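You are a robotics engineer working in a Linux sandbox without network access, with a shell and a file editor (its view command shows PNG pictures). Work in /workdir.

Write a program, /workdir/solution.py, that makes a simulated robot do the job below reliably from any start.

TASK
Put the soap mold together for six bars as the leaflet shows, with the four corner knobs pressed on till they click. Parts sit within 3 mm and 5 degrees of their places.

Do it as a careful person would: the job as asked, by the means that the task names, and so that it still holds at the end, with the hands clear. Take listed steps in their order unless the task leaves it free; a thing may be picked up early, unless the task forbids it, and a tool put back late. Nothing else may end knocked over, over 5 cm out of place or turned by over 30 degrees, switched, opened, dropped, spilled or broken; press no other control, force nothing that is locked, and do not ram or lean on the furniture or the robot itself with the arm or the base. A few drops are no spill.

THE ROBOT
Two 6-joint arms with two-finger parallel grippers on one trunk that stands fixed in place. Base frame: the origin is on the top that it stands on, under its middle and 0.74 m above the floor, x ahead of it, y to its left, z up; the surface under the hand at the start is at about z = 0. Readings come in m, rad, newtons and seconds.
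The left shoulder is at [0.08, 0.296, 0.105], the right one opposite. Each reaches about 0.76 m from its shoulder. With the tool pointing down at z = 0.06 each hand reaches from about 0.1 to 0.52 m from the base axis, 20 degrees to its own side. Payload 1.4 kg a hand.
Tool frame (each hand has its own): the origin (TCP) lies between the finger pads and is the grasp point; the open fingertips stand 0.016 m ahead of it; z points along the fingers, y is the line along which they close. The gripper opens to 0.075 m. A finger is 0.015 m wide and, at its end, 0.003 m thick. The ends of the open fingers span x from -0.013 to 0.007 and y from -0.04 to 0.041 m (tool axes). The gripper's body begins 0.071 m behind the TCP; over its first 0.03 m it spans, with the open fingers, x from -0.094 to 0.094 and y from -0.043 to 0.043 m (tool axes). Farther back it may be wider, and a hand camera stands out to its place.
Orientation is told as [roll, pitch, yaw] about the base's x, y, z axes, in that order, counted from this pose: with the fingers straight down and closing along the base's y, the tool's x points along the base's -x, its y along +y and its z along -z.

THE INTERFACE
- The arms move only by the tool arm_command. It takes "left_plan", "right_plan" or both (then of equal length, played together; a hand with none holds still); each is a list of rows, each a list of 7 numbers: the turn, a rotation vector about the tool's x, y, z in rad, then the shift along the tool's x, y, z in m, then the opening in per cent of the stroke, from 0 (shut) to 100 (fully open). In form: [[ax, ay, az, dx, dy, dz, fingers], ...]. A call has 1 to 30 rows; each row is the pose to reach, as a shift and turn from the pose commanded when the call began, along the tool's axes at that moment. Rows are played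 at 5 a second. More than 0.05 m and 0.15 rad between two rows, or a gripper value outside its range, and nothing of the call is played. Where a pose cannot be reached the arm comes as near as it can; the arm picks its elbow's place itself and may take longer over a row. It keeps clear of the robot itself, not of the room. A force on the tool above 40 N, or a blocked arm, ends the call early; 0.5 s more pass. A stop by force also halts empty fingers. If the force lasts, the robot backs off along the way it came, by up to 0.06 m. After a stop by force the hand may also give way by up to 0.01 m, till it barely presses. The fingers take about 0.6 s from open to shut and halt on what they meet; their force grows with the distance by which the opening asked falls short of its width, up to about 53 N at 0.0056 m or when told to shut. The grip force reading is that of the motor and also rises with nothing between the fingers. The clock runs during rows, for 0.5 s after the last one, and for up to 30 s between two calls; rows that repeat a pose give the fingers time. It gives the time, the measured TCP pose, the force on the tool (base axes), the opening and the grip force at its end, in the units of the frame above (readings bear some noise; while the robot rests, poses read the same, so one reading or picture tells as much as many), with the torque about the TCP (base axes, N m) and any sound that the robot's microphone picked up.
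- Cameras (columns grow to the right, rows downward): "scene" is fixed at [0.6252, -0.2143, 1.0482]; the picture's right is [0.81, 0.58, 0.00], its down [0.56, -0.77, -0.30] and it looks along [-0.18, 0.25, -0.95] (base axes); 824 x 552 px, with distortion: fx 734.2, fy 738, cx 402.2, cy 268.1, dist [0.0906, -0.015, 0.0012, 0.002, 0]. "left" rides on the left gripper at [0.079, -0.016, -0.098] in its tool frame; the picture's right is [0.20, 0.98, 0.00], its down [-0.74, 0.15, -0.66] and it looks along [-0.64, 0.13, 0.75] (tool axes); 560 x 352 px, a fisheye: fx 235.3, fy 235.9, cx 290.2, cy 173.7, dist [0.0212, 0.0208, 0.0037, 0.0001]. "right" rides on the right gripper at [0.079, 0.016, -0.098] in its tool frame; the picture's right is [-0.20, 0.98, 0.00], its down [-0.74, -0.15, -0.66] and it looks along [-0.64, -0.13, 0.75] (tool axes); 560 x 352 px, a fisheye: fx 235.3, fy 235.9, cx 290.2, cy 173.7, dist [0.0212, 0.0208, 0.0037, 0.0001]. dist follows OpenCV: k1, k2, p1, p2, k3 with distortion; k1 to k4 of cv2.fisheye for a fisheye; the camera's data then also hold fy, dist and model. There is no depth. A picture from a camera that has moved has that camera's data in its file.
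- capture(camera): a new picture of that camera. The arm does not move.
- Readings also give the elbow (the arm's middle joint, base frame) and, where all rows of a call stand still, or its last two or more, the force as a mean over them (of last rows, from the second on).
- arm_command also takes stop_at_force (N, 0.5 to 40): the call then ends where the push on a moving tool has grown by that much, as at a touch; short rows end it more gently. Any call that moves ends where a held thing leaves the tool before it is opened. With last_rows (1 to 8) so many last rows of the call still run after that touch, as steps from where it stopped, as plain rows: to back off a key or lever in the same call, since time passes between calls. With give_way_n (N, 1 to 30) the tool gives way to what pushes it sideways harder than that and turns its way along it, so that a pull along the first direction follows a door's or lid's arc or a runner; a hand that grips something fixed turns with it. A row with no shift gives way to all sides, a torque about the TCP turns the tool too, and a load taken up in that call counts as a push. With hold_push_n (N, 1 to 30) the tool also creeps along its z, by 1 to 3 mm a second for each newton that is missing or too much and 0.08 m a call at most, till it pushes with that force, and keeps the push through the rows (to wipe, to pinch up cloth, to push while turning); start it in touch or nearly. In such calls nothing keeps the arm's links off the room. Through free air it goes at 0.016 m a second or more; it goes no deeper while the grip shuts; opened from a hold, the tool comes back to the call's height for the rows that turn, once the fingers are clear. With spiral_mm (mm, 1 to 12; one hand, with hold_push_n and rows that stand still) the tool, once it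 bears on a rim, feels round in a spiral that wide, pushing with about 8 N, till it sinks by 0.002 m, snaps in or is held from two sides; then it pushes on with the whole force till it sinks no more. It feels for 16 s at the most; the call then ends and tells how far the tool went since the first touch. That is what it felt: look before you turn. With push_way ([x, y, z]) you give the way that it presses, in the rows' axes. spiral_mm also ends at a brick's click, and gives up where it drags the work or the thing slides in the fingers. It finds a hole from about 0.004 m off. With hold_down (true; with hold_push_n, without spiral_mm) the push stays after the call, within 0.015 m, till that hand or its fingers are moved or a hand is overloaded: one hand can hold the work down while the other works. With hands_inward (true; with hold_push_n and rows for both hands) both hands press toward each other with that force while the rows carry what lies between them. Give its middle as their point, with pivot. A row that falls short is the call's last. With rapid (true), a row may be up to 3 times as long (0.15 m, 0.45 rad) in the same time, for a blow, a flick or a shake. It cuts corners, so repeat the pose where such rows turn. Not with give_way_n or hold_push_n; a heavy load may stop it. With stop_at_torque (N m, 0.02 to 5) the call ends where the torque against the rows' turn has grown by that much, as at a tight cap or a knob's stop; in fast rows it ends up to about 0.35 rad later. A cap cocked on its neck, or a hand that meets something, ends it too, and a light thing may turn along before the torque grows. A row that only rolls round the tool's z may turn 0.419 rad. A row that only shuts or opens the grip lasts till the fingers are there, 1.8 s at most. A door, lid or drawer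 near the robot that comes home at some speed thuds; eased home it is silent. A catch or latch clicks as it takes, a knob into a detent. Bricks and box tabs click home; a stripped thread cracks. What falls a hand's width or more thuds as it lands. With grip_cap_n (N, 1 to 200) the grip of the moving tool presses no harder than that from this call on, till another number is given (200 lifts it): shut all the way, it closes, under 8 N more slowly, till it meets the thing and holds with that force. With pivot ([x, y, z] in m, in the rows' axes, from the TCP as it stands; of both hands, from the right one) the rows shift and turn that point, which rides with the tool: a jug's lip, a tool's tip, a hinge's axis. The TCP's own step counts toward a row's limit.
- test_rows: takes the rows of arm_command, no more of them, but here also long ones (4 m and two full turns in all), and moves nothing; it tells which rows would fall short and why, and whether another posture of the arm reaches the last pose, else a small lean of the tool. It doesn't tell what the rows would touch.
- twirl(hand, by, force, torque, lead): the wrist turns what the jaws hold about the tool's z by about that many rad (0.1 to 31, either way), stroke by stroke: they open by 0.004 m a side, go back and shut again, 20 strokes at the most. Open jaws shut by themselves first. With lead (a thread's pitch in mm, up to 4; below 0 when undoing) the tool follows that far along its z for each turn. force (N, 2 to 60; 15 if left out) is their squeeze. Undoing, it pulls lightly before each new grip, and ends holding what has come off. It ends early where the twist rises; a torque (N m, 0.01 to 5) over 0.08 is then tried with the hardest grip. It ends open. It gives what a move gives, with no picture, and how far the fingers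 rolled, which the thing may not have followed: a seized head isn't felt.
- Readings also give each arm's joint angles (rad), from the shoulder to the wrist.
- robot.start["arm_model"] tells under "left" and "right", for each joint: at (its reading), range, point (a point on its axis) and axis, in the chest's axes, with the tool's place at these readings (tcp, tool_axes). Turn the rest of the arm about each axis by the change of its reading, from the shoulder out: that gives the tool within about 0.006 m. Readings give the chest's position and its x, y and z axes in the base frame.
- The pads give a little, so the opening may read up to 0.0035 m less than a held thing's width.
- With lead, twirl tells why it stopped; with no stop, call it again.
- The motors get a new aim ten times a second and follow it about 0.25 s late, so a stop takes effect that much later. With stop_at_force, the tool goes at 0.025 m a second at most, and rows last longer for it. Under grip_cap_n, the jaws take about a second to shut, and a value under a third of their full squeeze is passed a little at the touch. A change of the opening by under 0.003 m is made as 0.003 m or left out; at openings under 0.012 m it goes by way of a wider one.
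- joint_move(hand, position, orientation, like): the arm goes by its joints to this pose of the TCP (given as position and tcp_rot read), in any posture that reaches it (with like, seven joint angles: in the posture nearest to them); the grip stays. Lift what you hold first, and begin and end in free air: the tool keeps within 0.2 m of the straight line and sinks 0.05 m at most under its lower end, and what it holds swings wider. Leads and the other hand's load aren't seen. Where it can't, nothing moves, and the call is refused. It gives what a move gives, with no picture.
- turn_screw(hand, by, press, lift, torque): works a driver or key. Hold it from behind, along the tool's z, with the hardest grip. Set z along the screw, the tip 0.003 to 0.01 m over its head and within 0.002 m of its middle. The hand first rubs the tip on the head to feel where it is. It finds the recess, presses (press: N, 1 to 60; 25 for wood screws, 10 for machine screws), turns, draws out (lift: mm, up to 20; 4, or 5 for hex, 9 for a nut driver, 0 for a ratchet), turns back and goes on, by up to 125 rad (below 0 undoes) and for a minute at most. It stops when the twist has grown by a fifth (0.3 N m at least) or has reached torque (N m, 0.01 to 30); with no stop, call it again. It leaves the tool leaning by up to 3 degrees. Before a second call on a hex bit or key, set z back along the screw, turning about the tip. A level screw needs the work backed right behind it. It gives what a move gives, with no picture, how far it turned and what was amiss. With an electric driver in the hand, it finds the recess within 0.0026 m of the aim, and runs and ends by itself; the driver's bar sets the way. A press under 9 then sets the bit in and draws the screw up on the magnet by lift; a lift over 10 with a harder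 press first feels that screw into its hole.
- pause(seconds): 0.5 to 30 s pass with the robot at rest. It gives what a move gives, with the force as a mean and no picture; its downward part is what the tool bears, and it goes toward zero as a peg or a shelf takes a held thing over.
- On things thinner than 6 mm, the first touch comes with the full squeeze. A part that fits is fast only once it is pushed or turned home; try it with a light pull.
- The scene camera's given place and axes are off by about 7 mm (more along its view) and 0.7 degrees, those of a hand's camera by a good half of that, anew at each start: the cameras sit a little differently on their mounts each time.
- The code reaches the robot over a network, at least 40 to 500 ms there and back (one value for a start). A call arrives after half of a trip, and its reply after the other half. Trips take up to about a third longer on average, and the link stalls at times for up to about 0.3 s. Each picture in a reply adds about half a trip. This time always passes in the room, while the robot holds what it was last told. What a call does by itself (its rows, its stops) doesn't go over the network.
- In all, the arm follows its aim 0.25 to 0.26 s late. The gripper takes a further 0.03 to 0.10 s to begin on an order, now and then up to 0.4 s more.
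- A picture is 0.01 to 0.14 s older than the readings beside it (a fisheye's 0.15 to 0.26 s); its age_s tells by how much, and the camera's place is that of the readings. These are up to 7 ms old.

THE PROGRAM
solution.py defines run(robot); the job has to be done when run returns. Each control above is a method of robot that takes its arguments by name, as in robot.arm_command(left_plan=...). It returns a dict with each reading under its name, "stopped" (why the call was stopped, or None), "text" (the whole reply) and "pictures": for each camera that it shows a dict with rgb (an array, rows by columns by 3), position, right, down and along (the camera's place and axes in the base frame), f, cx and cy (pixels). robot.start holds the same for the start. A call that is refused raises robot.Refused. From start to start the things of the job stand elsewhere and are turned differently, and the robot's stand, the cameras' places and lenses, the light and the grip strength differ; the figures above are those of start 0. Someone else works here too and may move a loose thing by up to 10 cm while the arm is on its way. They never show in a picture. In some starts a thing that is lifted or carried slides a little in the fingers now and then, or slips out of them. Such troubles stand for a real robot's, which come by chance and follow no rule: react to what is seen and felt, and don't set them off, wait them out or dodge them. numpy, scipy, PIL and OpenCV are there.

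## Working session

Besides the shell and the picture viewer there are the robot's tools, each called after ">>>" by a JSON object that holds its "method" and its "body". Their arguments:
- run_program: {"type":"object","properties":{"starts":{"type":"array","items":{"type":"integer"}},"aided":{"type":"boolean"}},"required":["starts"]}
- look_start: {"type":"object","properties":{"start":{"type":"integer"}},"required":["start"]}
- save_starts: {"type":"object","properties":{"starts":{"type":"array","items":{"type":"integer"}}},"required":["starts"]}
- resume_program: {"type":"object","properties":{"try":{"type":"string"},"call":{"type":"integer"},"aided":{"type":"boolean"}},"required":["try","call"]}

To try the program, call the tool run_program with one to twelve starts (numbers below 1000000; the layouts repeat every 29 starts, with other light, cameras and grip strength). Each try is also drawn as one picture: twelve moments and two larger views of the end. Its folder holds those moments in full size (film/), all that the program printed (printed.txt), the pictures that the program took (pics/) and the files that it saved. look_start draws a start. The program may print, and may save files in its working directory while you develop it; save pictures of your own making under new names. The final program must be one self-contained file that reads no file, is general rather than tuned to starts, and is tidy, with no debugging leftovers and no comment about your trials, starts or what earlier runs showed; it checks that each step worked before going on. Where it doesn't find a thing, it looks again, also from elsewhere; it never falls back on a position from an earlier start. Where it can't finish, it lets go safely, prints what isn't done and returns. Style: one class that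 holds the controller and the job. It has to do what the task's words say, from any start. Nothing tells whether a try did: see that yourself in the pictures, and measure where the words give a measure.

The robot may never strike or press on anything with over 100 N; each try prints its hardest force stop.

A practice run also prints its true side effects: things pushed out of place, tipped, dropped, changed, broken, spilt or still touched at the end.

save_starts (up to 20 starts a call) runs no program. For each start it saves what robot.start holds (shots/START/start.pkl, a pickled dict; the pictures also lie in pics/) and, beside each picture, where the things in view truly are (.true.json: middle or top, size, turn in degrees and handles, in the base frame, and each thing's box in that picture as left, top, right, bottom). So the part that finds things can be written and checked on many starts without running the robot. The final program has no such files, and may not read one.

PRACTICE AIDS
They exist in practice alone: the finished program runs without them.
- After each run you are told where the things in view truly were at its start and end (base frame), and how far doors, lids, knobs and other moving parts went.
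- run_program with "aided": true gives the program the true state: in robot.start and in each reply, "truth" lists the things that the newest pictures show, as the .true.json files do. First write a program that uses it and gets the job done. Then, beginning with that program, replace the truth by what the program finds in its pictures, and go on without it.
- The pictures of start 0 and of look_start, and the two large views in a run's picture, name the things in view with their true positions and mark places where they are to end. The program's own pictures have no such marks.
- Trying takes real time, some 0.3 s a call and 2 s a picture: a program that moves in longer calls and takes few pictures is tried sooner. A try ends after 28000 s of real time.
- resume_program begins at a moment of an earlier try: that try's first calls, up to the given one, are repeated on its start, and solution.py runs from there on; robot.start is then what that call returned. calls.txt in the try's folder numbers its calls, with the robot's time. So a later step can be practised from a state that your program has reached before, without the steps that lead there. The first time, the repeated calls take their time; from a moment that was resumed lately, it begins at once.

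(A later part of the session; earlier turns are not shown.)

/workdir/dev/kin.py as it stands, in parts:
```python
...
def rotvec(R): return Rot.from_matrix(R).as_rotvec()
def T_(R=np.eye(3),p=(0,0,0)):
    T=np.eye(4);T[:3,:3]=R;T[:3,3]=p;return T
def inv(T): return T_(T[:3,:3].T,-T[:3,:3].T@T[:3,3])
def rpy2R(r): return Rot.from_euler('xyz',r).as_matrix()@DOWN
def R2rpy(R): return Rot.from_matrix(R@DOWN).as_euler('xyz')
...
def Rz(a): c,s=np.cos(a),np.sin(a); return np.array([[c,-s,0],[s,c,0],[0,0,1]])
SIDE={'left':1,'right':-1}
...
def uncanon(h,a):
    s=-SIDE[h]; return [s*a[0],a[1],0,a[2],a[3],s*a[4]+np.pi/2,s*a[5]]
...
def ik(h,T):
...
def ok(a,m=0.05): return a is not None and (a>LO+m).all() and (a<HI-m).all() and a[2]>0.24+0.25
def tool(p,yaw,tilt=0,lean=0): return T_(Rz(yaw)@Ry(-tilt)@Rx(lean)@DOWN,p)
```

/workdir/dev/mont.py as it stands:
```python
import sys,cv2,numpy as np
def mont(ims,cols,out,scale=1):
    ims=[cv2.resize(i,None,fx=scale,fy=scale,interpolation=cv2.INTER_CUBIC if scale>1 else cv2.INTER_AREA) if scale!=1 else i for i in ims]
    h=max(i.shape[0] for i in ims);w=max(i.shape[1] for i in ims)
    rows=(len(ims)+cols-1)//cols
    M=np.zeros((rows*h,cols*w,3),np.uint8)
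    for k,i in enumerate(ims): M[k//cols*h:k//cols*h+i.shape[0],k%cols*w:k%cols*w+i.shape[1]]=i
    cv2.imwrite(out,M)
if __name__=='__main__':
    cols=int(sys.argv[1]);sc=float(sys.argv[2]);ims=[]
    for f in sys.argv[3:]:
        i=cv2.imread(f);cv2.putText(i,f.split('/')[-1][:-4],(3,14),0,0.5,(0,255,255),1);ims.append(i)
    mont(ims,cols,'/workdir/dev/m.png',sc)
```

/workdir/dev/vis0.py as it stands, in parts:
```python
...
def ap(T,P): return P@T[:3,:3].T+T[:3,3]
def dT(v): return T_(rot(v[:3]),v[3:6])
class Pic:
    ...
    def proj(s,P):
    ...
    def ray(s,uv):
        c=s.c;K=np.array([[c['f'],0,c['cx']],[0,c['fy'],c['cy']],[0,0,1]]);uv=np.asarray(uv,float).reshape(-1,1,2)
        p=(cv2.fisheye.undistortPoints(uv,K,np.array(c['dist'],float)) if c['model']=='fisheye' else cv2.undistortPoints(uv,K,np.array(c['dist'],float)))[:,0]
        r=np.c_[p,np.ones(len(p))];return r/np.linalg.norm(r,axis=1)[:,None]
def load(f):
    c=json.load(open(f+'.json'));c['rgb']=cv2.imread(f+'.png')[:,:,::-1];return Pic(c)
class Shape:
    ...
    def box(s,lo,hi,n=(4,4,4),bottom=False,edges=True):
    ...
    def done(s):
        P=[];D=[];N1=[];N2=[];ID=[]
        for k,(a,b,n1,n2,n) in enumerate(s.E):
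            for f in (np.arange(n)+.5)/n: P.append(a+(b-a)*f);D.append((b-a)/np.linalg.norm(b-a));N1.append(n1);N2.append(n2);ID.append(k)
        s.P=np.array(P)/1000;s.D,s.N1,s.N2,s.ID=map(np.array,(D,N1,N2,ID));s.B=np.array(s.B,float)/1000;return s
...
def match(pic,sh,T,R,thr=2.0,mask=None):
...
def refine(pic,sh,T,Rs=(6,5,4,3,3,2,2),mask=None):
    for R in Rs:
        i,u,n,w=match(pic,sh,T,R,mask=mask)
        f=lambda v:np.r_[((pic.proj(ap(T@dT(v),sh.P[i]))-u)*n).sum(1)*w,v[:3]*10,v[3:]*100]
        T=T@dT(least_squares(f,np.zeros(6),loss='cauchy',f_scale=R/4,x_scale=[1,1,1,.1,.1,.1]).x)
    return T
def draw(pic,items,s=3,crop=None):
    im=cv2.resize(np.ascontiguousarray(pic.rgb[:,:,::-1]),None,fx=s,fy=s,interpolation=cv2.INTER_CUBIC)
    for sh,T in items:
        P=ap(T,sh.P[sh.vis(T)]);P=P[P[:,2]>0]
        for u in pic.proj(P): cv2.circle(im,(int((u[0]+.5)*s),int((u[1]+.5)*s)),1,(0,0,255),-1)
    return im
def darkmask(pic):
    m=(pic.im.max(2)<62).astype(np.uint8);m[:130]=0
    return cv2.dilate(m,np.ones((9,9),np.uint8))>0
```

```bash
cd /workdir; cat >> dev/mont.py <<'EOF'
def crop(f,x0,y0,w,h,s=5,gamma=1,step=20):
    i=cv2.imread(f) if isinstance(f,str) else f
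    i=i[y0:y0+h,x0:x0+w]; i=(255*(i/255.)**gamma).astype(np.uint8); i=cv2.resize(i,None,fx=s,fy=s,interpolation=cv2.INTER_CUBIC)
    for x in range((x0+9)//10*10,x0+w,10):
        X=int((x-x0+.5)*s); cv2.line(i,(X,0),(X,6),(0,0,255),1)
        if x%step==0: cv2.putText(i,str(x),(X-12,18),0,0.4,(0,0,255),1)
    for y in range((y0+9)//10*10,y0+h,10):
        Y=int((y-y0+.5)*s); cv2.line(i,(0,Y),(6,Y),(0,0,255),1)
        if y%step==0: cv2.putText(i,str(y),(8,Y+4),0,0.4,(0,0,255),1)
    return i
EOF
python3 - <<'EOF'
import sys; sys.path.insert(0,'dev')
from mont import *
# median images over starts
for h in('left','right'):
    M=np.median([cv2.imread(f'shots/{i}/pics/000_{h}.png') for i in range(32)],0).astype(np.uint8);cv2.imwrite(f'dev/med_{h}.png',M)
mont([crop('dev/med_left.png',110,112,380,240,2,0.5),crop('dev/med_right.png',110,112,380,240,2,0.5),crop('runs/004_start2/pics/004_left.png',110,112,380,240,2,0.5),crop('runs/005_start22/pics/081_right.png',110,112,380,240,2,0.5)],2,'dev/m.png')
EOF
python3 - <<'EOF'
import pickle
for i in range(0,32,4):
    s=pickle.load(open(f'/workdir/shots/{i}/start.pkl','rb'))
    print([(s['pictures'][h]['f'],s['pictures'][h]['cx'],s['pictures'][h]['cy'],s['pictures'][h]['rgb'].shape) for h in('left','right')],s['left_finger_gap'])
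EOF
```

```text
[(235.3, 290.2, 173.7, (352, 560, 3)), (235.3, 290.2, 173.7, (352, 560, 3))] 0.075
[(235.3, 290.2, 173.7, (352, 560, 3)), (235.3, 290.2, 173.7, (352, 560, 3))] 0.075
[(235.3, 290.2, 173.7, (352, 560, 3)), (235.3, 290.2, 173.7, (352, 560, 3))] 0.0749
[(235.3, 290.2, 173.7, (352, 560, 3)), (235.3, 290.2, 173.7, (352, 560, 3))] 0.075
[(235.3, 290.2, 173.7, (352, 560, 3)), (235.3, 290.2, 173.7, (352, 560, 3))] 0.075
[(235.3, 290.2, 173.7, (352, 560, 3)), (235.3, 290.2, 173.7, (352, 560, 3))] 0.075
[(235.3, 290.2, 173.7, (352, 560, 3)), (235.3, 290.2, 173.7, (352, 560, 3))] 0.075
[(235.3, 290.2, 173.7, (352, 560, 3)), (235.3, 290.2, 173.7, (352, 560, 3))] 0.075
```

View /workdir/dev/m.png

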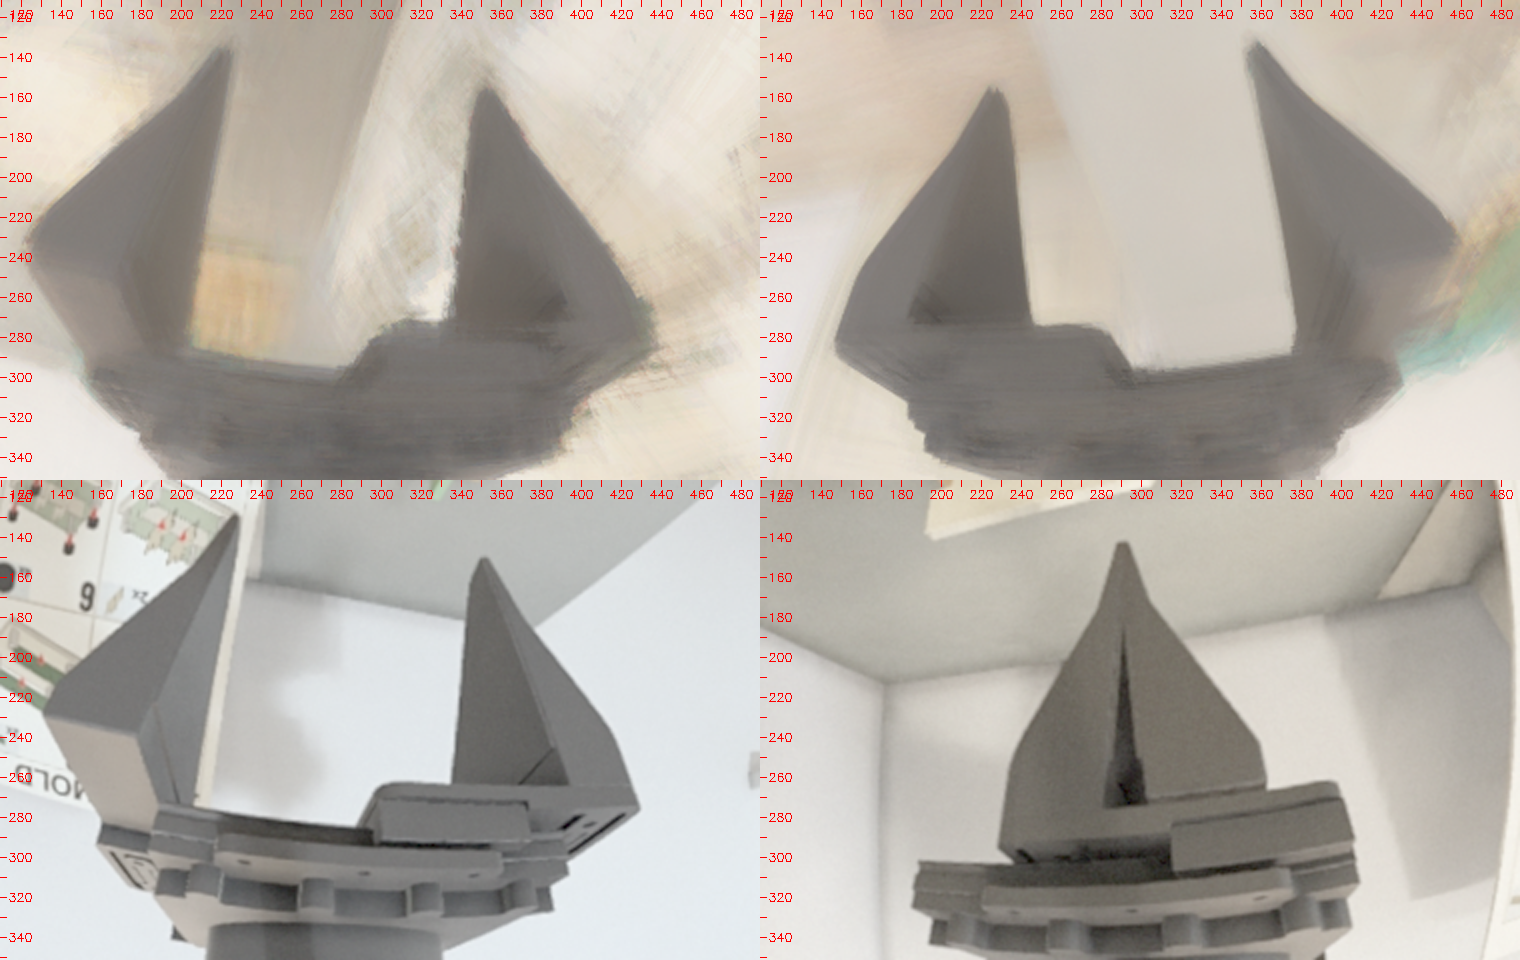

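```bash
cd /workdir; cat > dev/exlib.py <<'EOF'
import pickle, os, sys, time
np.set_printoptions(precision=4,suppress=True,linewidth=160)
d=np.radians
class X:
    def __init__(s,robot):
        s.r=robot;s.log=[];s.last=robot.start;s.c={h:s.pose(h) for h in SIDE};s.g={h:100 for h in SIDE}
    def pose(s,h): return T_(rpy2R(s.last[h+'_tcp_rot']),s.last[h+'_position'])
    def jm(s,h,T):
        a=ik(h,T);assert ok(a,0),(T,a)
        s.last=s.r.joint_move(hand=h,position=T[:3,3].tolist(),orientation=R2rpy(T[:3,:3]).tolist(),like=[float(x) for x in uncanon(h,a)]);s.c[h]=T
        if s.last['stopped']: print('STOP',s.last['stopped'])
    def to(s,h,T,g=None,step=0.01,**k):
        if g is not None: s.g[h]=g
        D=inv(s.c[h])@T;v=rotvec(D[:3,:3]);n=int(min(30,max(1,np.ceil(np.linalg.norm(D[:3,3])/step),np.ceil(np.linalg.norm(v)/0.06))))
        rows=[[*map(float,v*f),*map(float,D[:3,3]*f),s.g[h]] for f in np.arange(1,n+1)/n]
        s.last=r=s.r.arm_command(**{h+'_plan':rows},**k);s.c[h]=s.pose(h) if r['stopped'] else T
        print(h,'err',((s.pose(h)[:3,3]-T[:3,3])*1000).round(1),np.degrees(rotvec(s.pose(h)[:3,:3]@T[:3,:3].T)).round(1),'F',r[h+'_force'],'M',r[h+'_moment'],'gap',r[h+'_finger_gap'],r[h+'_grip_force'],r['stopped'] or '',[l for l in r['text'].split('\n') if 'sound' in l or 'hear' in l] or '')
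        return r
    def grip(s,h,g):
        s.g[h]=g;s.last=r=s.r.arm_command(**{h+'_plan':[[0,0,0,0,0,0,g]]*4});print(h,'gap',r[h+'_finger_gap'],r[h+'_grip_force'],r[h+'_force'])
    def cap(s,cam,names=()):
        c=s.r.capture(camera=cam);s.log.append((cam,s.last,c))
        for t in c.get('truth',[]):
            if any(n in t['name'] for n in names): print('   ',t['name'],t['centre'],t['yaw'],t['tilt'])
        return c
    def save(s): pickle.dump(s.log,open('log.pkl','wb'))
EOF
cat > dev/ex4.py <<'EOF'
def run(robot):
    x=X(robot);R,L='right','left'
    x.jm(R,tool((0.45,-0.25,0.30),d(5),d(70)))
    for g in (100,66,39,8,0):
        x.grip(R,g);x.cap(R)
    x.grip(R,100)
    x.jm(R,tool((0.45,-0.12,0.2),d(80),d(45)))
    x.jm(L,tool((0.42,0.05,0.25),d(0),d(45)));x.cap(R)
    x.jm(L,tool((0.35,0.22,0.15),d(0),d(10)))
    B=T_(Rz(d(-62)),(0.506,0.084,0))
    G=B@tool((0.088,-0.056,0.052),d(90),d(22))
    x.jm(R,T_(p=(0,0,0.07))@G);x.cap(R)
    x.to(R,G);x.grip(R,0);x.cap(R)
    G2=T_(p=(-0.03,-0.10,0.003))@G
    x.to(R,G2);x.cap('scene',['base'])
    G3=T_(Rz(d(-30))@G2[:3,:3],G2[:3,3]+[-0.03,-0.08,0])
    x.to(R,G3);x.cap('scene',['base'])
    G4=T_(Rz(d(40))@G3[:3,:3],G3[:3,3])
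    x.to(R,G4);x.cap('scene',['base'])
    x.to(R,T_(p=(0,0,0.03))@G4);x.cap('scene',['base']);x.cap(R)
    x.to(R,G4);x.grip(R,100);x.to(R,T_(p=(0,0,0.08))@G4);x.cap('scene',['base'])
    x.jm(R,tool((0.3,-0.3,0.15),d(0),d(10)))
    x.grip(L,0)
    P=tool((0.675,0.125,0.06),d(-16),d(48))@T_(Rz(d(0)))
    x.jm(L,tool((0.5,0.17,0.16),d(-16),d(48)))
    x.to(L,P);x.cap(L,['board'])
    x.to(L,T_(p=(0,0,-0.06))@P,step=0.004,stop_at_force=8);x.cap(L,['board'])
    x.to(L,T_(p=(0,0,-0.006))@x.c[L])
    x.to(L,T_(p=(-0.06,0,0))@x.c[L],step=0.005);x.cap('scene',['board','long']);x.cap(L)
    x.to(L,T_(p=(0,0,0.08))@x.c[L])
    x.save()
EOF
cat dev/kin.py dev/exlib.py dev/ex4.py > solution.py
```

```text
(no output)
```

>>> {"method": "run_program", "body": {"starts": [1], "aided": true}}

```text
start 1: the program crashed; ended at 15 s after 16 calls; force stops 0; side effects: none; picture: runs/007_start1/film.png
truly, at the start (base frame, m): soap mold base middle [0.506, 0.084, 0.042], turned -62.0 degrees; long mold wall middle [0.765, 0.02, 0.035], turned -3.0 degrees; short mold wall middle [0.153, 0.138, 0.035], turned 90.0 degrees; cross divider middle [0.257, 0.138, 0.045], turned 90.0 degrees; long mold wall middle [0.768, 0.09, 0.035], turned -3.0 degrees; short mold wall middle [0.205, 0.138, 0.035], turned 90.0 degrees; cross divider middle [0.309, 0.138, 0.045], turned 90.0 degrees; long divider middle [0.772, 0.16, 0.035], turned -3.0 degrees; corner knob middle [0.165, 0.222, 0.015], turned 2.0 degrees; corner knob middle [0.153, -0.011, 0.019], turned -68.0 degrees; corner knob middle [0.337, 0.031, 0.019], turned -60.0 degrees; corner knob middle [0.191, 0.05, 0.019], turned -138.0 degrees; soap mold leaflet middle [0.47, 0.344, 0.133], turned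 0.0 degrees; parts board middle [0.225, 0.093, 0.012], turned 0.0 degrees; parts board middle [0.768, 0.085, 0.012], turned -3.0 degrees
truly, at the end (base frame, m): soap mold base middle [0.506, 0.084, 0.042], turned -62.0 degrees; long mold wall middle [0.765, 0.02, 0.035], turned -3.0 degrees; short mold wall middle [0.153, 0.138, 0.035], turned 90.0 degrees; cross divider middle [0.257, 0.138, 0.045], turned 90.0 degrees; long mold wall middle [0.768, 0.09, 0.035], turned -3.0 degrees; short mold wall middle [0.205, 0.138, 0.035], turned 90.0 degrees; cross divider middle [0.309, 0.138, 0.045], turned 90.0 degrees; long divider middle [0.772, 0.16, 0.035], turned -3.0 degrees; corner knob middle [0.165, 0.222, 0.015], turned 2.0 degrees; corner knob middle [0.153, -0.011, 0.019], turned -68.0 degrees; corner knob middle [0.337, 0.031, 0.019], turned -60.0 degrees; corner knob middle [0.191, 0.05, 0.019], turned -138.0 degrees; soap mold leaflet middle [0.47, 0.344, 0.133], turned 0.0 degrees; parts board middle [0.225, 0.093, 0.012], turned 0.0 degrees; parts board middle [0.768, 0.085, 0.012], turned -3.0 degrees
right gap 0.0751 0.0 [-1.0, 0.5, 0.9]
right gap 0.05 0.1 [0.1, -0.2, 1.1]
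right gap 0.029 0.0 [-0.6, -0.8, -0.9]
right gap 0.0059 0.0 [0.3, 0.0, 0.3]
right gap 0.0 42.6 [0.4, -0.8, 1.1]
right gap 0.0749 0.1 [0.4, 0.0, 1.2]
Traceback (most recent call last):
  File "solution.py", line 82, in run
    x.jm(R,T_(p=(0,0,0.07))@G);x.cap(R)
    ~~~~^^^^^^^^^^^^^^^^^^^^^^
  File "solution.py", line 53, in jm
    a=ik(h,T);assert ok(a,0),(T,a)
                     ~~^^^^^
AssertionError: (array([[-0.8187, -0.4695,  0.3308,  0.4979],
       [-0.4353,  0.8829,  0.1759, -0.02  ],
       [-0.3746,  0.    , -0.9272,  0.122 ],
       [ 0.    ,  0.    ,  0.    ,  1.    ]]), None)
```

```bash
cd /workdir; sed -i 's/d(90),d(22))/d(90),d(33))/; s/x.jm(R,T_(p=(0,0,0.07))@G)/x.jm(R,T_(p=(0,0,0.06))@G)/' dev/ex4.py; cat dev/kin.py dev/exlib.py dev/ex4.py > solution.py
```

```text
(no output)
```

>>> {"method": "run_program", "body": {"starts": [1], "aided": true}}

```text
start 1: the program ran to its end; ended at 51 s after 46 calls; force stops 0; side effects: none; picture: runs/008_start1/film.png
truly, at the start (base frame, m): soap mold base middle [0.506, 0.084, 0.042], turned -62.0 degrees; long mold wall middle [0.765, 0.02, 0.035], turned -3.0 degrees; short mold wall middle [0.153, 0.138, 0.035], turned 90.0 degrees; cross divider middle [0.257, 0.138, 0.045], turned 90.0 degrees; long mold wall middle [0.768, 0.09, 0.035], turned -3.0 degrees; short mold wall middle [0.205, 0.138, 0.035], turned 90.0 degrees; cross divider middle [0.309, 0.138, 0.045], turned 90.0 degrees; long divider middle [0.772, 0.16, 0.035], turned -3.0 degrees; corner knob middle [0.165, 0.222, 0.015], turned 2.0 degrees; corner knob middle [0.153, -0.011, 0.019], turned -68.0 degrees; corner knob middle [0.337, 0.031, 0.019], turned -60.0 degrees; corner knob middle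 [0.191, 0.05, 0.019], turned -138.0 degrees; soap mold leaflet middle [0.47, 0.344, 0.133], turned 0.0 degrees; parts board middle [0.225, 0.093, 0.012], turned 0.0 degrees; parts board middle [0.768, 0.085, 0.012], turned -3.0 degrees
truly, at the end (base frame, m): soap mold base middle [0.441, -0.089, 0.042], turned -61.0 degrees; long mold wall middle [0.765, 0.02, 0.035], turned -3.0 degrees; short mold wall middle [0.146, 0.141, 0.035], turned 86.0 degrees; cross divider middle [0.25, 0.135, 0.045], turned 86.0 degrees; long mold wall middle [0.768, 0.09, 0.035], turned -3.0 degrees; short mold wall middle [0.198, 0.138, 0.035], turned 86.0 degrees; cross divider middle [0.302, 0.132, 0.045], turned 86.0 degrees; long divider middle [0.772, 0.16, 0.035], turned -3.0 degrees; corner knob middle [0.164, 0.224, 0.015], turned -1.0 degrees; corner knob middle [0.137, -0.008, 0.019], turned -72.0 degrees; corner knob middle [0.32, 0.021, 0.019], turned -70.0 degrees; corner knob middle [0.179, 0.051, 0.019], turned -141.0 degrees; parts board middle [0.768, 0.085, 0.012], turned -3.0 degrees; soap mold leaflet middle [0.47, 0.344, 0.133], turned 0.0 degrees; teal washcloth middle [0.98, 0.055, 0.023], its own corners [[0.989, 0.05, 0.003], [1.002, 0.163, 0.005], [1.033, 0.104, 0.036], [1.007, -0.074, 0.003]], 26% lying open; parts board middle [0.214, 0.092, 0.012], turned -4.0 degrees
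right gap 0.0751 0.0 [-1.0, 0.5, 0.9]
right gap 0.05 0.1 [0.1, -0.2, 1.1]
right gap 0.029 0.0 [-0.6, -0.8, -0.9]
right gap 0.0059 0.0 [0.3, 0.0, 0.3]
right gap 0.0 42.6 [0.4, -0.8, 1.1]
right gap 0.0749 0.1 [0.4, 0.0, 1.2]
right err [0.3 1.6 3.9] [0.4 0.  0.3] F [3.1, 3.2, 2.1] M [-0.05, 0.12, -0.01] gap 0.0749 0.0  
right gap 0.0239 54.9 [-2.1, -0.9, -0.8]
right err [ 5.6 32.  -7.2] [ 1.2 -2.9  7.8] F [2.8, 10.5, -4.6] M [-1.0, -0.59, 0.29] gap 0.0241 54.9  
    soap mold base [0.47, 0.025, 0.042] -54.0 0
right err [-3.2 34.6 -7.3] [ 1.9  0.5 10.2] F [2.5, 11.4, 0.7] M [-1.15, -0.3, 0.65] gap 0.0261 54.7  
    soap mold base [0.463, -0.055, 0.048] -67.0 4
right err [-3.2  4.7 -9. ] [-0.7  0.8 -0.1] F [-2.4, 3.9, 0.5] M [-0.32, -0.14, -0.19] gap 0.0238 55.3  
    soap mold base [0.452, -0.077, 0.042] -59.0 0
right err [-17.   -5.9 -31.2] [-3.3  5.4 -0.4] F [-0.7, 2.0, -8.0] M [-0.46, -0.19, -0.1] gap 0.0239 55.3  
    soap mold base [0.442, -0.088, 0.044] -61.0 2
right err [-18.8  -6.6  -7.2] [-3.3  4.9 -0.2] F [-0.1, 0.7, 6.7] M [-0.58, -0.17, 0.03] gap 0.0238 54.6  
right gap 0.0747 0.1 [-0.8, -0.3, -0.7]
right err [ 0.1 -1.  -2.5] [-0.4  0.2 -0.2] F [-2.0, 0.1, -1.5] M [0.03, -0.09, -0.01] gap 0.0747 0.0  
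    soap mold base [0.441, -0.089, 0.042] -61.0 0
left gap 0.0 40.0 [0.1, 0.3, -0.2]
left err [ 0.9 -1.4  3.2] [-0.1 -0.5  0.2] F [-8.5, 2.2, -1.5] M [-0.02, -0.06, 0.05] gap 0.0 40.3  
    parts board [0.768, 0.085, 0.012] -3.0 0
    parts board [0.214, 0.092, 0.012] -4.0 0
left err [ 0.8 -3.  60.1] [-0.1 -0.6  0.1] F [1.4, -0.7, 0.9] M [-0.04, 0.0, 0.06] gap 0.0 40.1 stopped in row 3 (left hand): the force on the tool changed by as much as was asked; the commanded pose now lies on the row's line, as far along as the tool got 
    parts board [0.768, 0.085, 0.012] -3.0 0
    parts board [0.214, 0.092, 0.012] -4.0 0
left err [-0.3 -0.4  1.1] [ 0.   0.2 -0.1] F [3.1, -0.6, 0.8] M [0.02, 0.09, -0.01] gap 0.0 39.9  
left err [ 0.3  1.1 -2.2] [ 0.1  0.6 -0.2] F [10.3, -3.5, -0.5] M [0.07, 0.12, -0.01] gap 0.0 40.0  
    long mold wall [0.765, 0.02, 0.035] -3.0 0
    long mold wall [0.768, 0.09, 0.035] -3.0 0
    long divider [0.772, 0.16, 0.035] -3.0 0
    parts board [0.768, 0.085, 0.012] -3.0 0
    parts board [0.214, 0.092, 0.012] -4.0 0
left err [ 0.8  0.5 -2.4] [-0.1  0.2 -0.2] F [-3.7, 1.8, -2.6] M [-0.02, -0.09, -0.04] gap 0.0 40.4
```

```bash
cd /workdir; ls runs/008_start1/pics/*.png | xargs -n1 basename | tr '\n' ' '; python3 - <<'EOF'
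import sys,glob; sys.path.insert(0,'dev')
from mont import *
F=sorted(glob.glob('runs/008_start1/pics/*_right.png'))
mont([crop(F[1],110,112,380,240,2,0.5),crop(F[3],110,112,380,240,2,0.5),crop(F[5],110,112,380,240,2,0.5),crop(F[6],120,60,380,240,2,0.6)],2,'dev/m.png')
EOF
```

```text
000_left.png 000_right.png 000_scene.png 003_right.png 005_right.png 008_right.png 010_right.png 012_right.png 017_right.png 020_right.png 024_right.png 026_scene.png 028_scene.png 030_scene.png 032_scene.png 033_right.png 038_scene.png 044_left.png 046_left.png 050_scene.png 051_left.png 
```

View /workdir/dev/m.png

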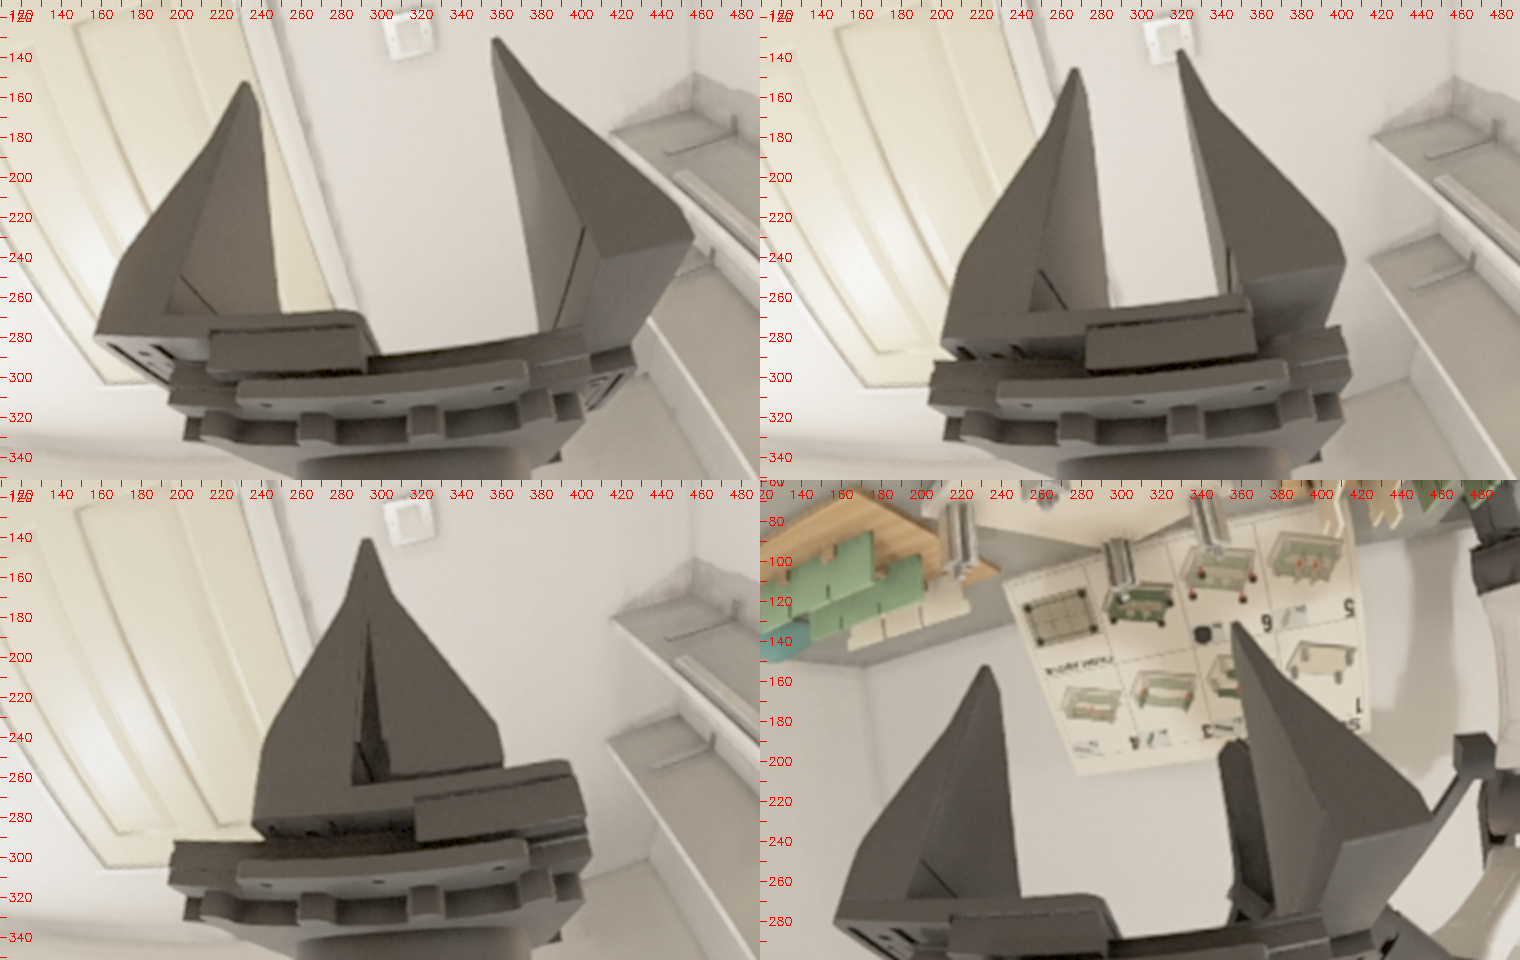

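```bash
cd /workdir/dev; python3 - <<'EOF'
from vis0 import *
pic=load('/workdir/runs/008_start1/pics/003_right')
M=T_(np.array([[-0.2025,0.9793,0],[-0.7388,-0.1528,-0.6564],[-0.6428,-0.1329,0.7544]]).T,(0.0786,0.0165,-0.098))
obs={'tip':[(75,1,357.5,130.5),(75,-1,232,152),(29,1,319.5,136),(29,-1,266.5,145.5),(0,1,294.5,141),(0,-1,291.5,141)],
'knee1':[(75,1,381,160),(75,-1,218,182),(29,1,337,165),(29,-1,255,174),(0,1,305,168),(0,-1,284,170)],
'knee2':[(75,1,449,214),(75,-1,175,237),(29,1,397,226),(29,-1,213,238),(0,1,357,234),(0,-1,243,240)],
'E+':[(75,1,456,230),(29,1,402,242)],
'base-':[(75,-1,157,278),(29,-1,200,280),(0,-1,236,281)],
'innernear-':[(75,-1,193,268),(29,-1,244,267),(0,-1,286,263)],
'farknee':[(75,1,355.5,140),(75,-1,238.5,165),(29,-1,272,160)],
}
K=list(obs)
def f(v):
    r=[]
    for k,n in enumerate(K):
        for g,s,x,y in obs[n]:
            p=v[6+3*k:9+3*k]*[1,s,1]+[0,s*g/2,0];r+=list(pic.proj(ap(inv(M@dT(v[:6])),p[None]/1000))[0]-[x,y])
    return np.r_[r,v[:3]/0.005,v[3:6]/0.003,(v[8]-16)/0.5]
s=least_squares(f,np.r_[np.zeros(6),np.tile([0,5,-10.],len(K))]);print(s.x[:6],s.fun.round(1))
for k,n in enumerate(K): print(n,s.x[6+3*k:9+3*k].round(1))
C=M@dT(s.x[:6])
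for nm,g,sg,x,y in [('far',75,1,378,277),('far',75,-1,250,268),('far',29,-1,283,266),('far',75,-1,243,200),('nearin',75,1,412,241),('nearin',75,-1,220,190)]:
    r=C[:3,:3]@pic.ray([x,y])[0];t=(sg*g/2000-C[1,3])/r[1];print(nm,((C[:3,3]+t*r)*1000).round(1))
EOF
cd ..; python3 dev/mont.py 2 1 runs/008_start1/pics/026_scene.png runs/008_start1/pics/050_scene.png
```

```text
[-0.0027 -0.0107 -0.0116 -0.0023 -0.0013  0.0023] [ 3.2  0.2 -0.3 -0.6  0.8  0.5  2.2 -0.7  0.3 -0.5  2.1 -0.3 -0.3 -2.4 -1.4 -0.4 -1.5 -0.9  1.6  1.7  1.5  0.4  0.2  1.6 -6.1 -0.5 -2.8  6.9 -3.7 -3.1 -1.3  4.6  2.1
 -5.6 -2.2  1.   0.1  0.3 -0.1 -0.3 -0.6 -0.1  1.2  0.3 -0.6 -0.2 -0.9 -1.   1.8 -0.5 -0.9  1.4  3.1  4.3 -1.  -2.1  2.7 -3.1 -0.5 -2.1 -2.3 -0.8 -0.4  0.8 -0.1]
tip [ 7.3  0.3 15.9]
knee1 [ 4.2  5.7 -6.1]
knee2 [ -2.   25.2 -40.9]
E+ [  1.8  25.  -52.4]
base- [  3.7  22.  -62.3]
innernear- [  6.    3.2 -57.6]
farknee [ 0.9 -1.8 12.3]
far [-52.   37.5 -42.8]
far [-45.9 -37.5 -31.8]
far [-36.7 -14.5 -36.3]
far [-19.8 -37.5   1.4]
nearin [ 17.3  37.5 -61.5]
nearin [  6.7 -37.5 -15.9]
```

View /workdir/dev/m.png

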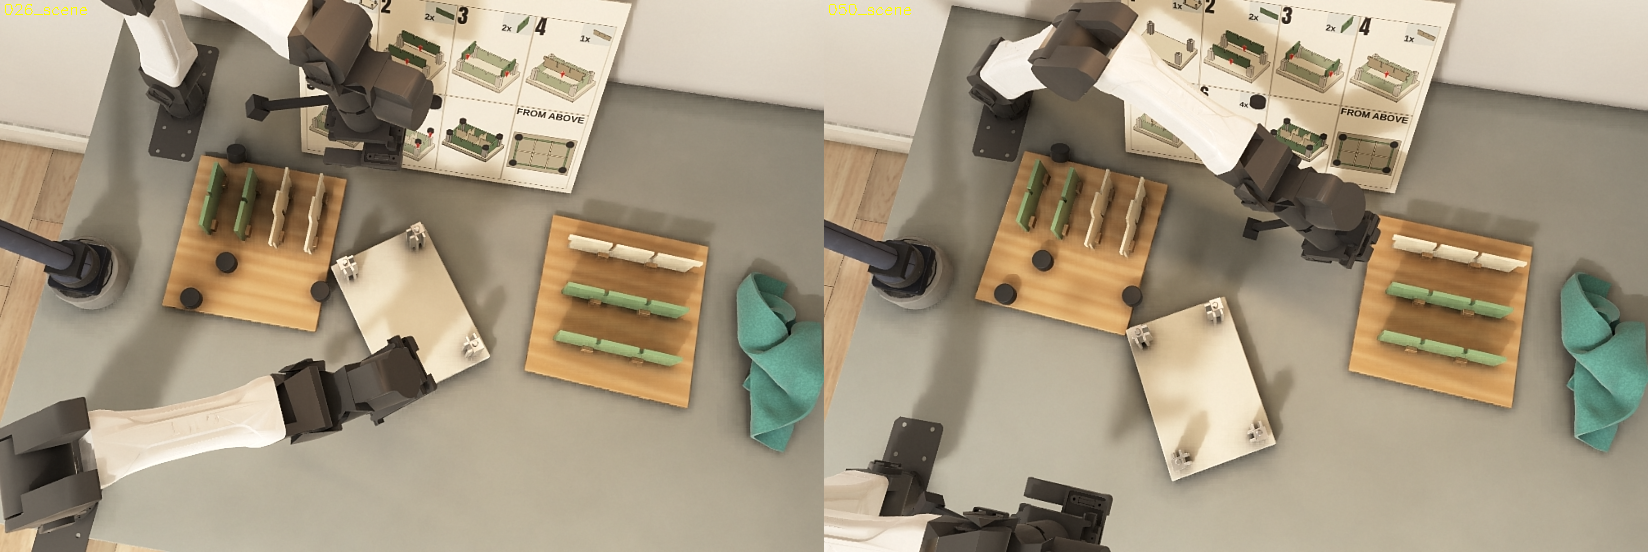

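```bash
cd /workdir/dev; cat > geo4.py <<'EOF'
from vis0 import *
from mont import mont
def outline(kind,x):
    nx,nw,nd,eb,eh,sw,sd,tw,cw,cd,snw,snd,ceb,ceh=x
    if kind=='lw': return [(-83,0),(83,0),(83,50),(nx+nw/2,50),(nx+nw/2,50-nd),(nx-nw/2,50-nd),(nx-nw/2,50),(-nx+nw/2,50),(-nx+nw/2,50-nd),(-nx-nw/2,50-nd),(-nx-nw/2,50),(-83,50)],[0,16,20,5,2,5,20,5,2,5,20,16],6
    if kind=='sw': return [(-49,0),(49,0),(49,50),(snw/2,50),(snw/2,50-snd),(-snw/2,50-snd),(-snw/2,50),(-49,50)],[0,16,20,5,2,5,20,16],6
    if kind=='ld': return [(-eb,0),(eb,0),(eb,50-eh),(93,50-eh),(93,50),(nx+sw/2,50),(nx+sw/2,50-sd),(nx-sw/2,50-sd),(nx-sw/2,50),(-nx+sw/2,50),(-nx+sw/2,50-sd),(-nx-sw/2,50-sd),(-nx-sw/2,50),(-93,50),(-93,50-eh),(-eb,50-eh)],[0,14,3,4,20,8,2,8,20,8,2,8,20,4,3,14],4
    if kind=='cd': return [(-ceb,0),(-cw/2,0),(-cw/2,cd),(cw/2,cd),(cw/2,0),(ceb,0),(ceb,50-ceh),(59,50-ceh),(59,50),(tw/2,50),(tw/2,70),(-tw/2,70),(-tw/2,50),(-59,50),(-59,50-ceh),(-ceb,50-ceh)],[0,8,2,8,0,14,3,4,14,8,14,8,14,4,3,14],4
def plate(kind,x):
    o,n,t=outline(kind,x);s=Shape();s.plate(o,t,n)
    L=abs(o[0][0]);s.box((-L,-t/2,26 if kind=='cd' else 0),(L,t/2,24.9 if kind=='ld' else 38),edges=False);return s.done()
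x=np.array([29,6,10,86,10,6,25,40,6,25,6,10,52,10.])
R='/workdir/runs/005_start22/pics/'
def P(x,y,yaw): return T_(Rz(np.radians(yaw)),(x,y,0.01))
items=[('078_right','ld',P(0.467,-0.105,-90)),('081_right','ld',P(0.467,-0.105,-90)),('085_right','lw',P(0.397,-0.106,-90)),('088_right','lw',P(0.327,-0.106,-90)),('021_left','cd',P(0.44,0.443,0)),('024_left','cd',P(0.439,0.37,-3)),('030_left','sw',P(0.444,0.477,-3)),('030_left','sw',P(0.446,0.529,-3))]
def score(pic,sh,T,m):
    i,u,n,w=match(pic,sh,T,2,mask=m);r=((pic.proj(ap(T,sh.P[i]))-u)*n).sum(1);return (w*np.exp(-r*r/0.5)).sum()
if __name__=='__main__':
    rng=np.random.default_rng(0);D=[]
    for f,k,W in items:
        pic=load(R+f);m=darkmask(pic);sh=plate(k,x);T0=inv(pic.T)@W
        c=[refine(pic,sh,dT(np.r_[rng.normal(size=3)*0.03,rng.normal(size=3)*0.006])@T0,(12,8,5,3,2),m) for _ in range(70)]
        s=[score(pic,sh,T,m) for T in c];D.append([pic,m,k,c[int(np.argmax(s))]]);print(f,k,np.sort(s)[::-1][:4].round(),flush=True)
    for it in range(4):
        S={k:plate(k,x) for k in('lw','sw','ld','cd')};dP={k:[(plate(k,x+np.eye(14)[j]*0.01).P-S[k].P)/0.01 for j in range(14)] for k in S}
        M=[match(p,S[k],T,4 if it<2 else 2,mask=m) for p,m,k,T in D]
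        def fn(v):
            r=[v[:14]*0.05]
            for j,(p,m,k,T) in enumerate(D):
                i,u,n,w=M[j];Q=S[k].P+sum(a*b for a,b in zip(v,dP[k]))
                r.append(((p.proj(ap(T@dT(v[14+6*j:20+6*j]*[1,1,1,.1,.1,.1]/100),Q[i]))-u)*n).sum(1)*w)
            return np.concatenate(r)
        v=least_squares(fn,np.zeros(14+6*len(D)),loss='cauchy',f_scale=0.6,max_nfev=20).x;x=x+v[:14]
        for j in range(len(D)): D[j][3]=D[j][3]@dT(v[14+6*j:20+6*j]*[1,1,1,.1,.1,.1]/100)
    print(dict(zip('nx,nw,nd,eb,eh,sw,sd,tw,cw,cd,snw,snd,ceb,ceh'.split(','),x.round(2).tolist())))
    pickle.dump([(f,d[2],d[3]) for (f,_,_),d in zip(items,D)],open('plposes.pkl','wb'))
    mont([draw(p,[(plate(k,x),T)],2)[:340,160:1000] for p,m,k,T in D],2,'m.png')
EOF
time python3 geo4.py
```

```text
078_right ld [158. 158. 158. 132.]
081_right ld [159. 158. 158. 158.]
085_right lw [148. 148. 147. 147.]
088_right lw [144. 144. 144. 143.]
021_left cd [97. 97. 96. 96.]
024_left cd [89. 88. 88. 88.]
030_left sw [112. 112. 112. 111.]
030_left sw [47. 47. 46. 46.]
{'nx': 28.98, 'nw': 5.41, 'nd': 7.24, 'eb': 86.42, 'eh': 13.81, 'sw': 5.17, 'sd': 25.46, 'tw': 35.34, 'cw': 5.37, 'cd': 25.96, 'snw': 5.24, 'snd': 7.62, 'ceb': 52.13, 'ceh': 13.6}
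real	0m19.625s
user	0m22.092s
sys	0m0.076s
```

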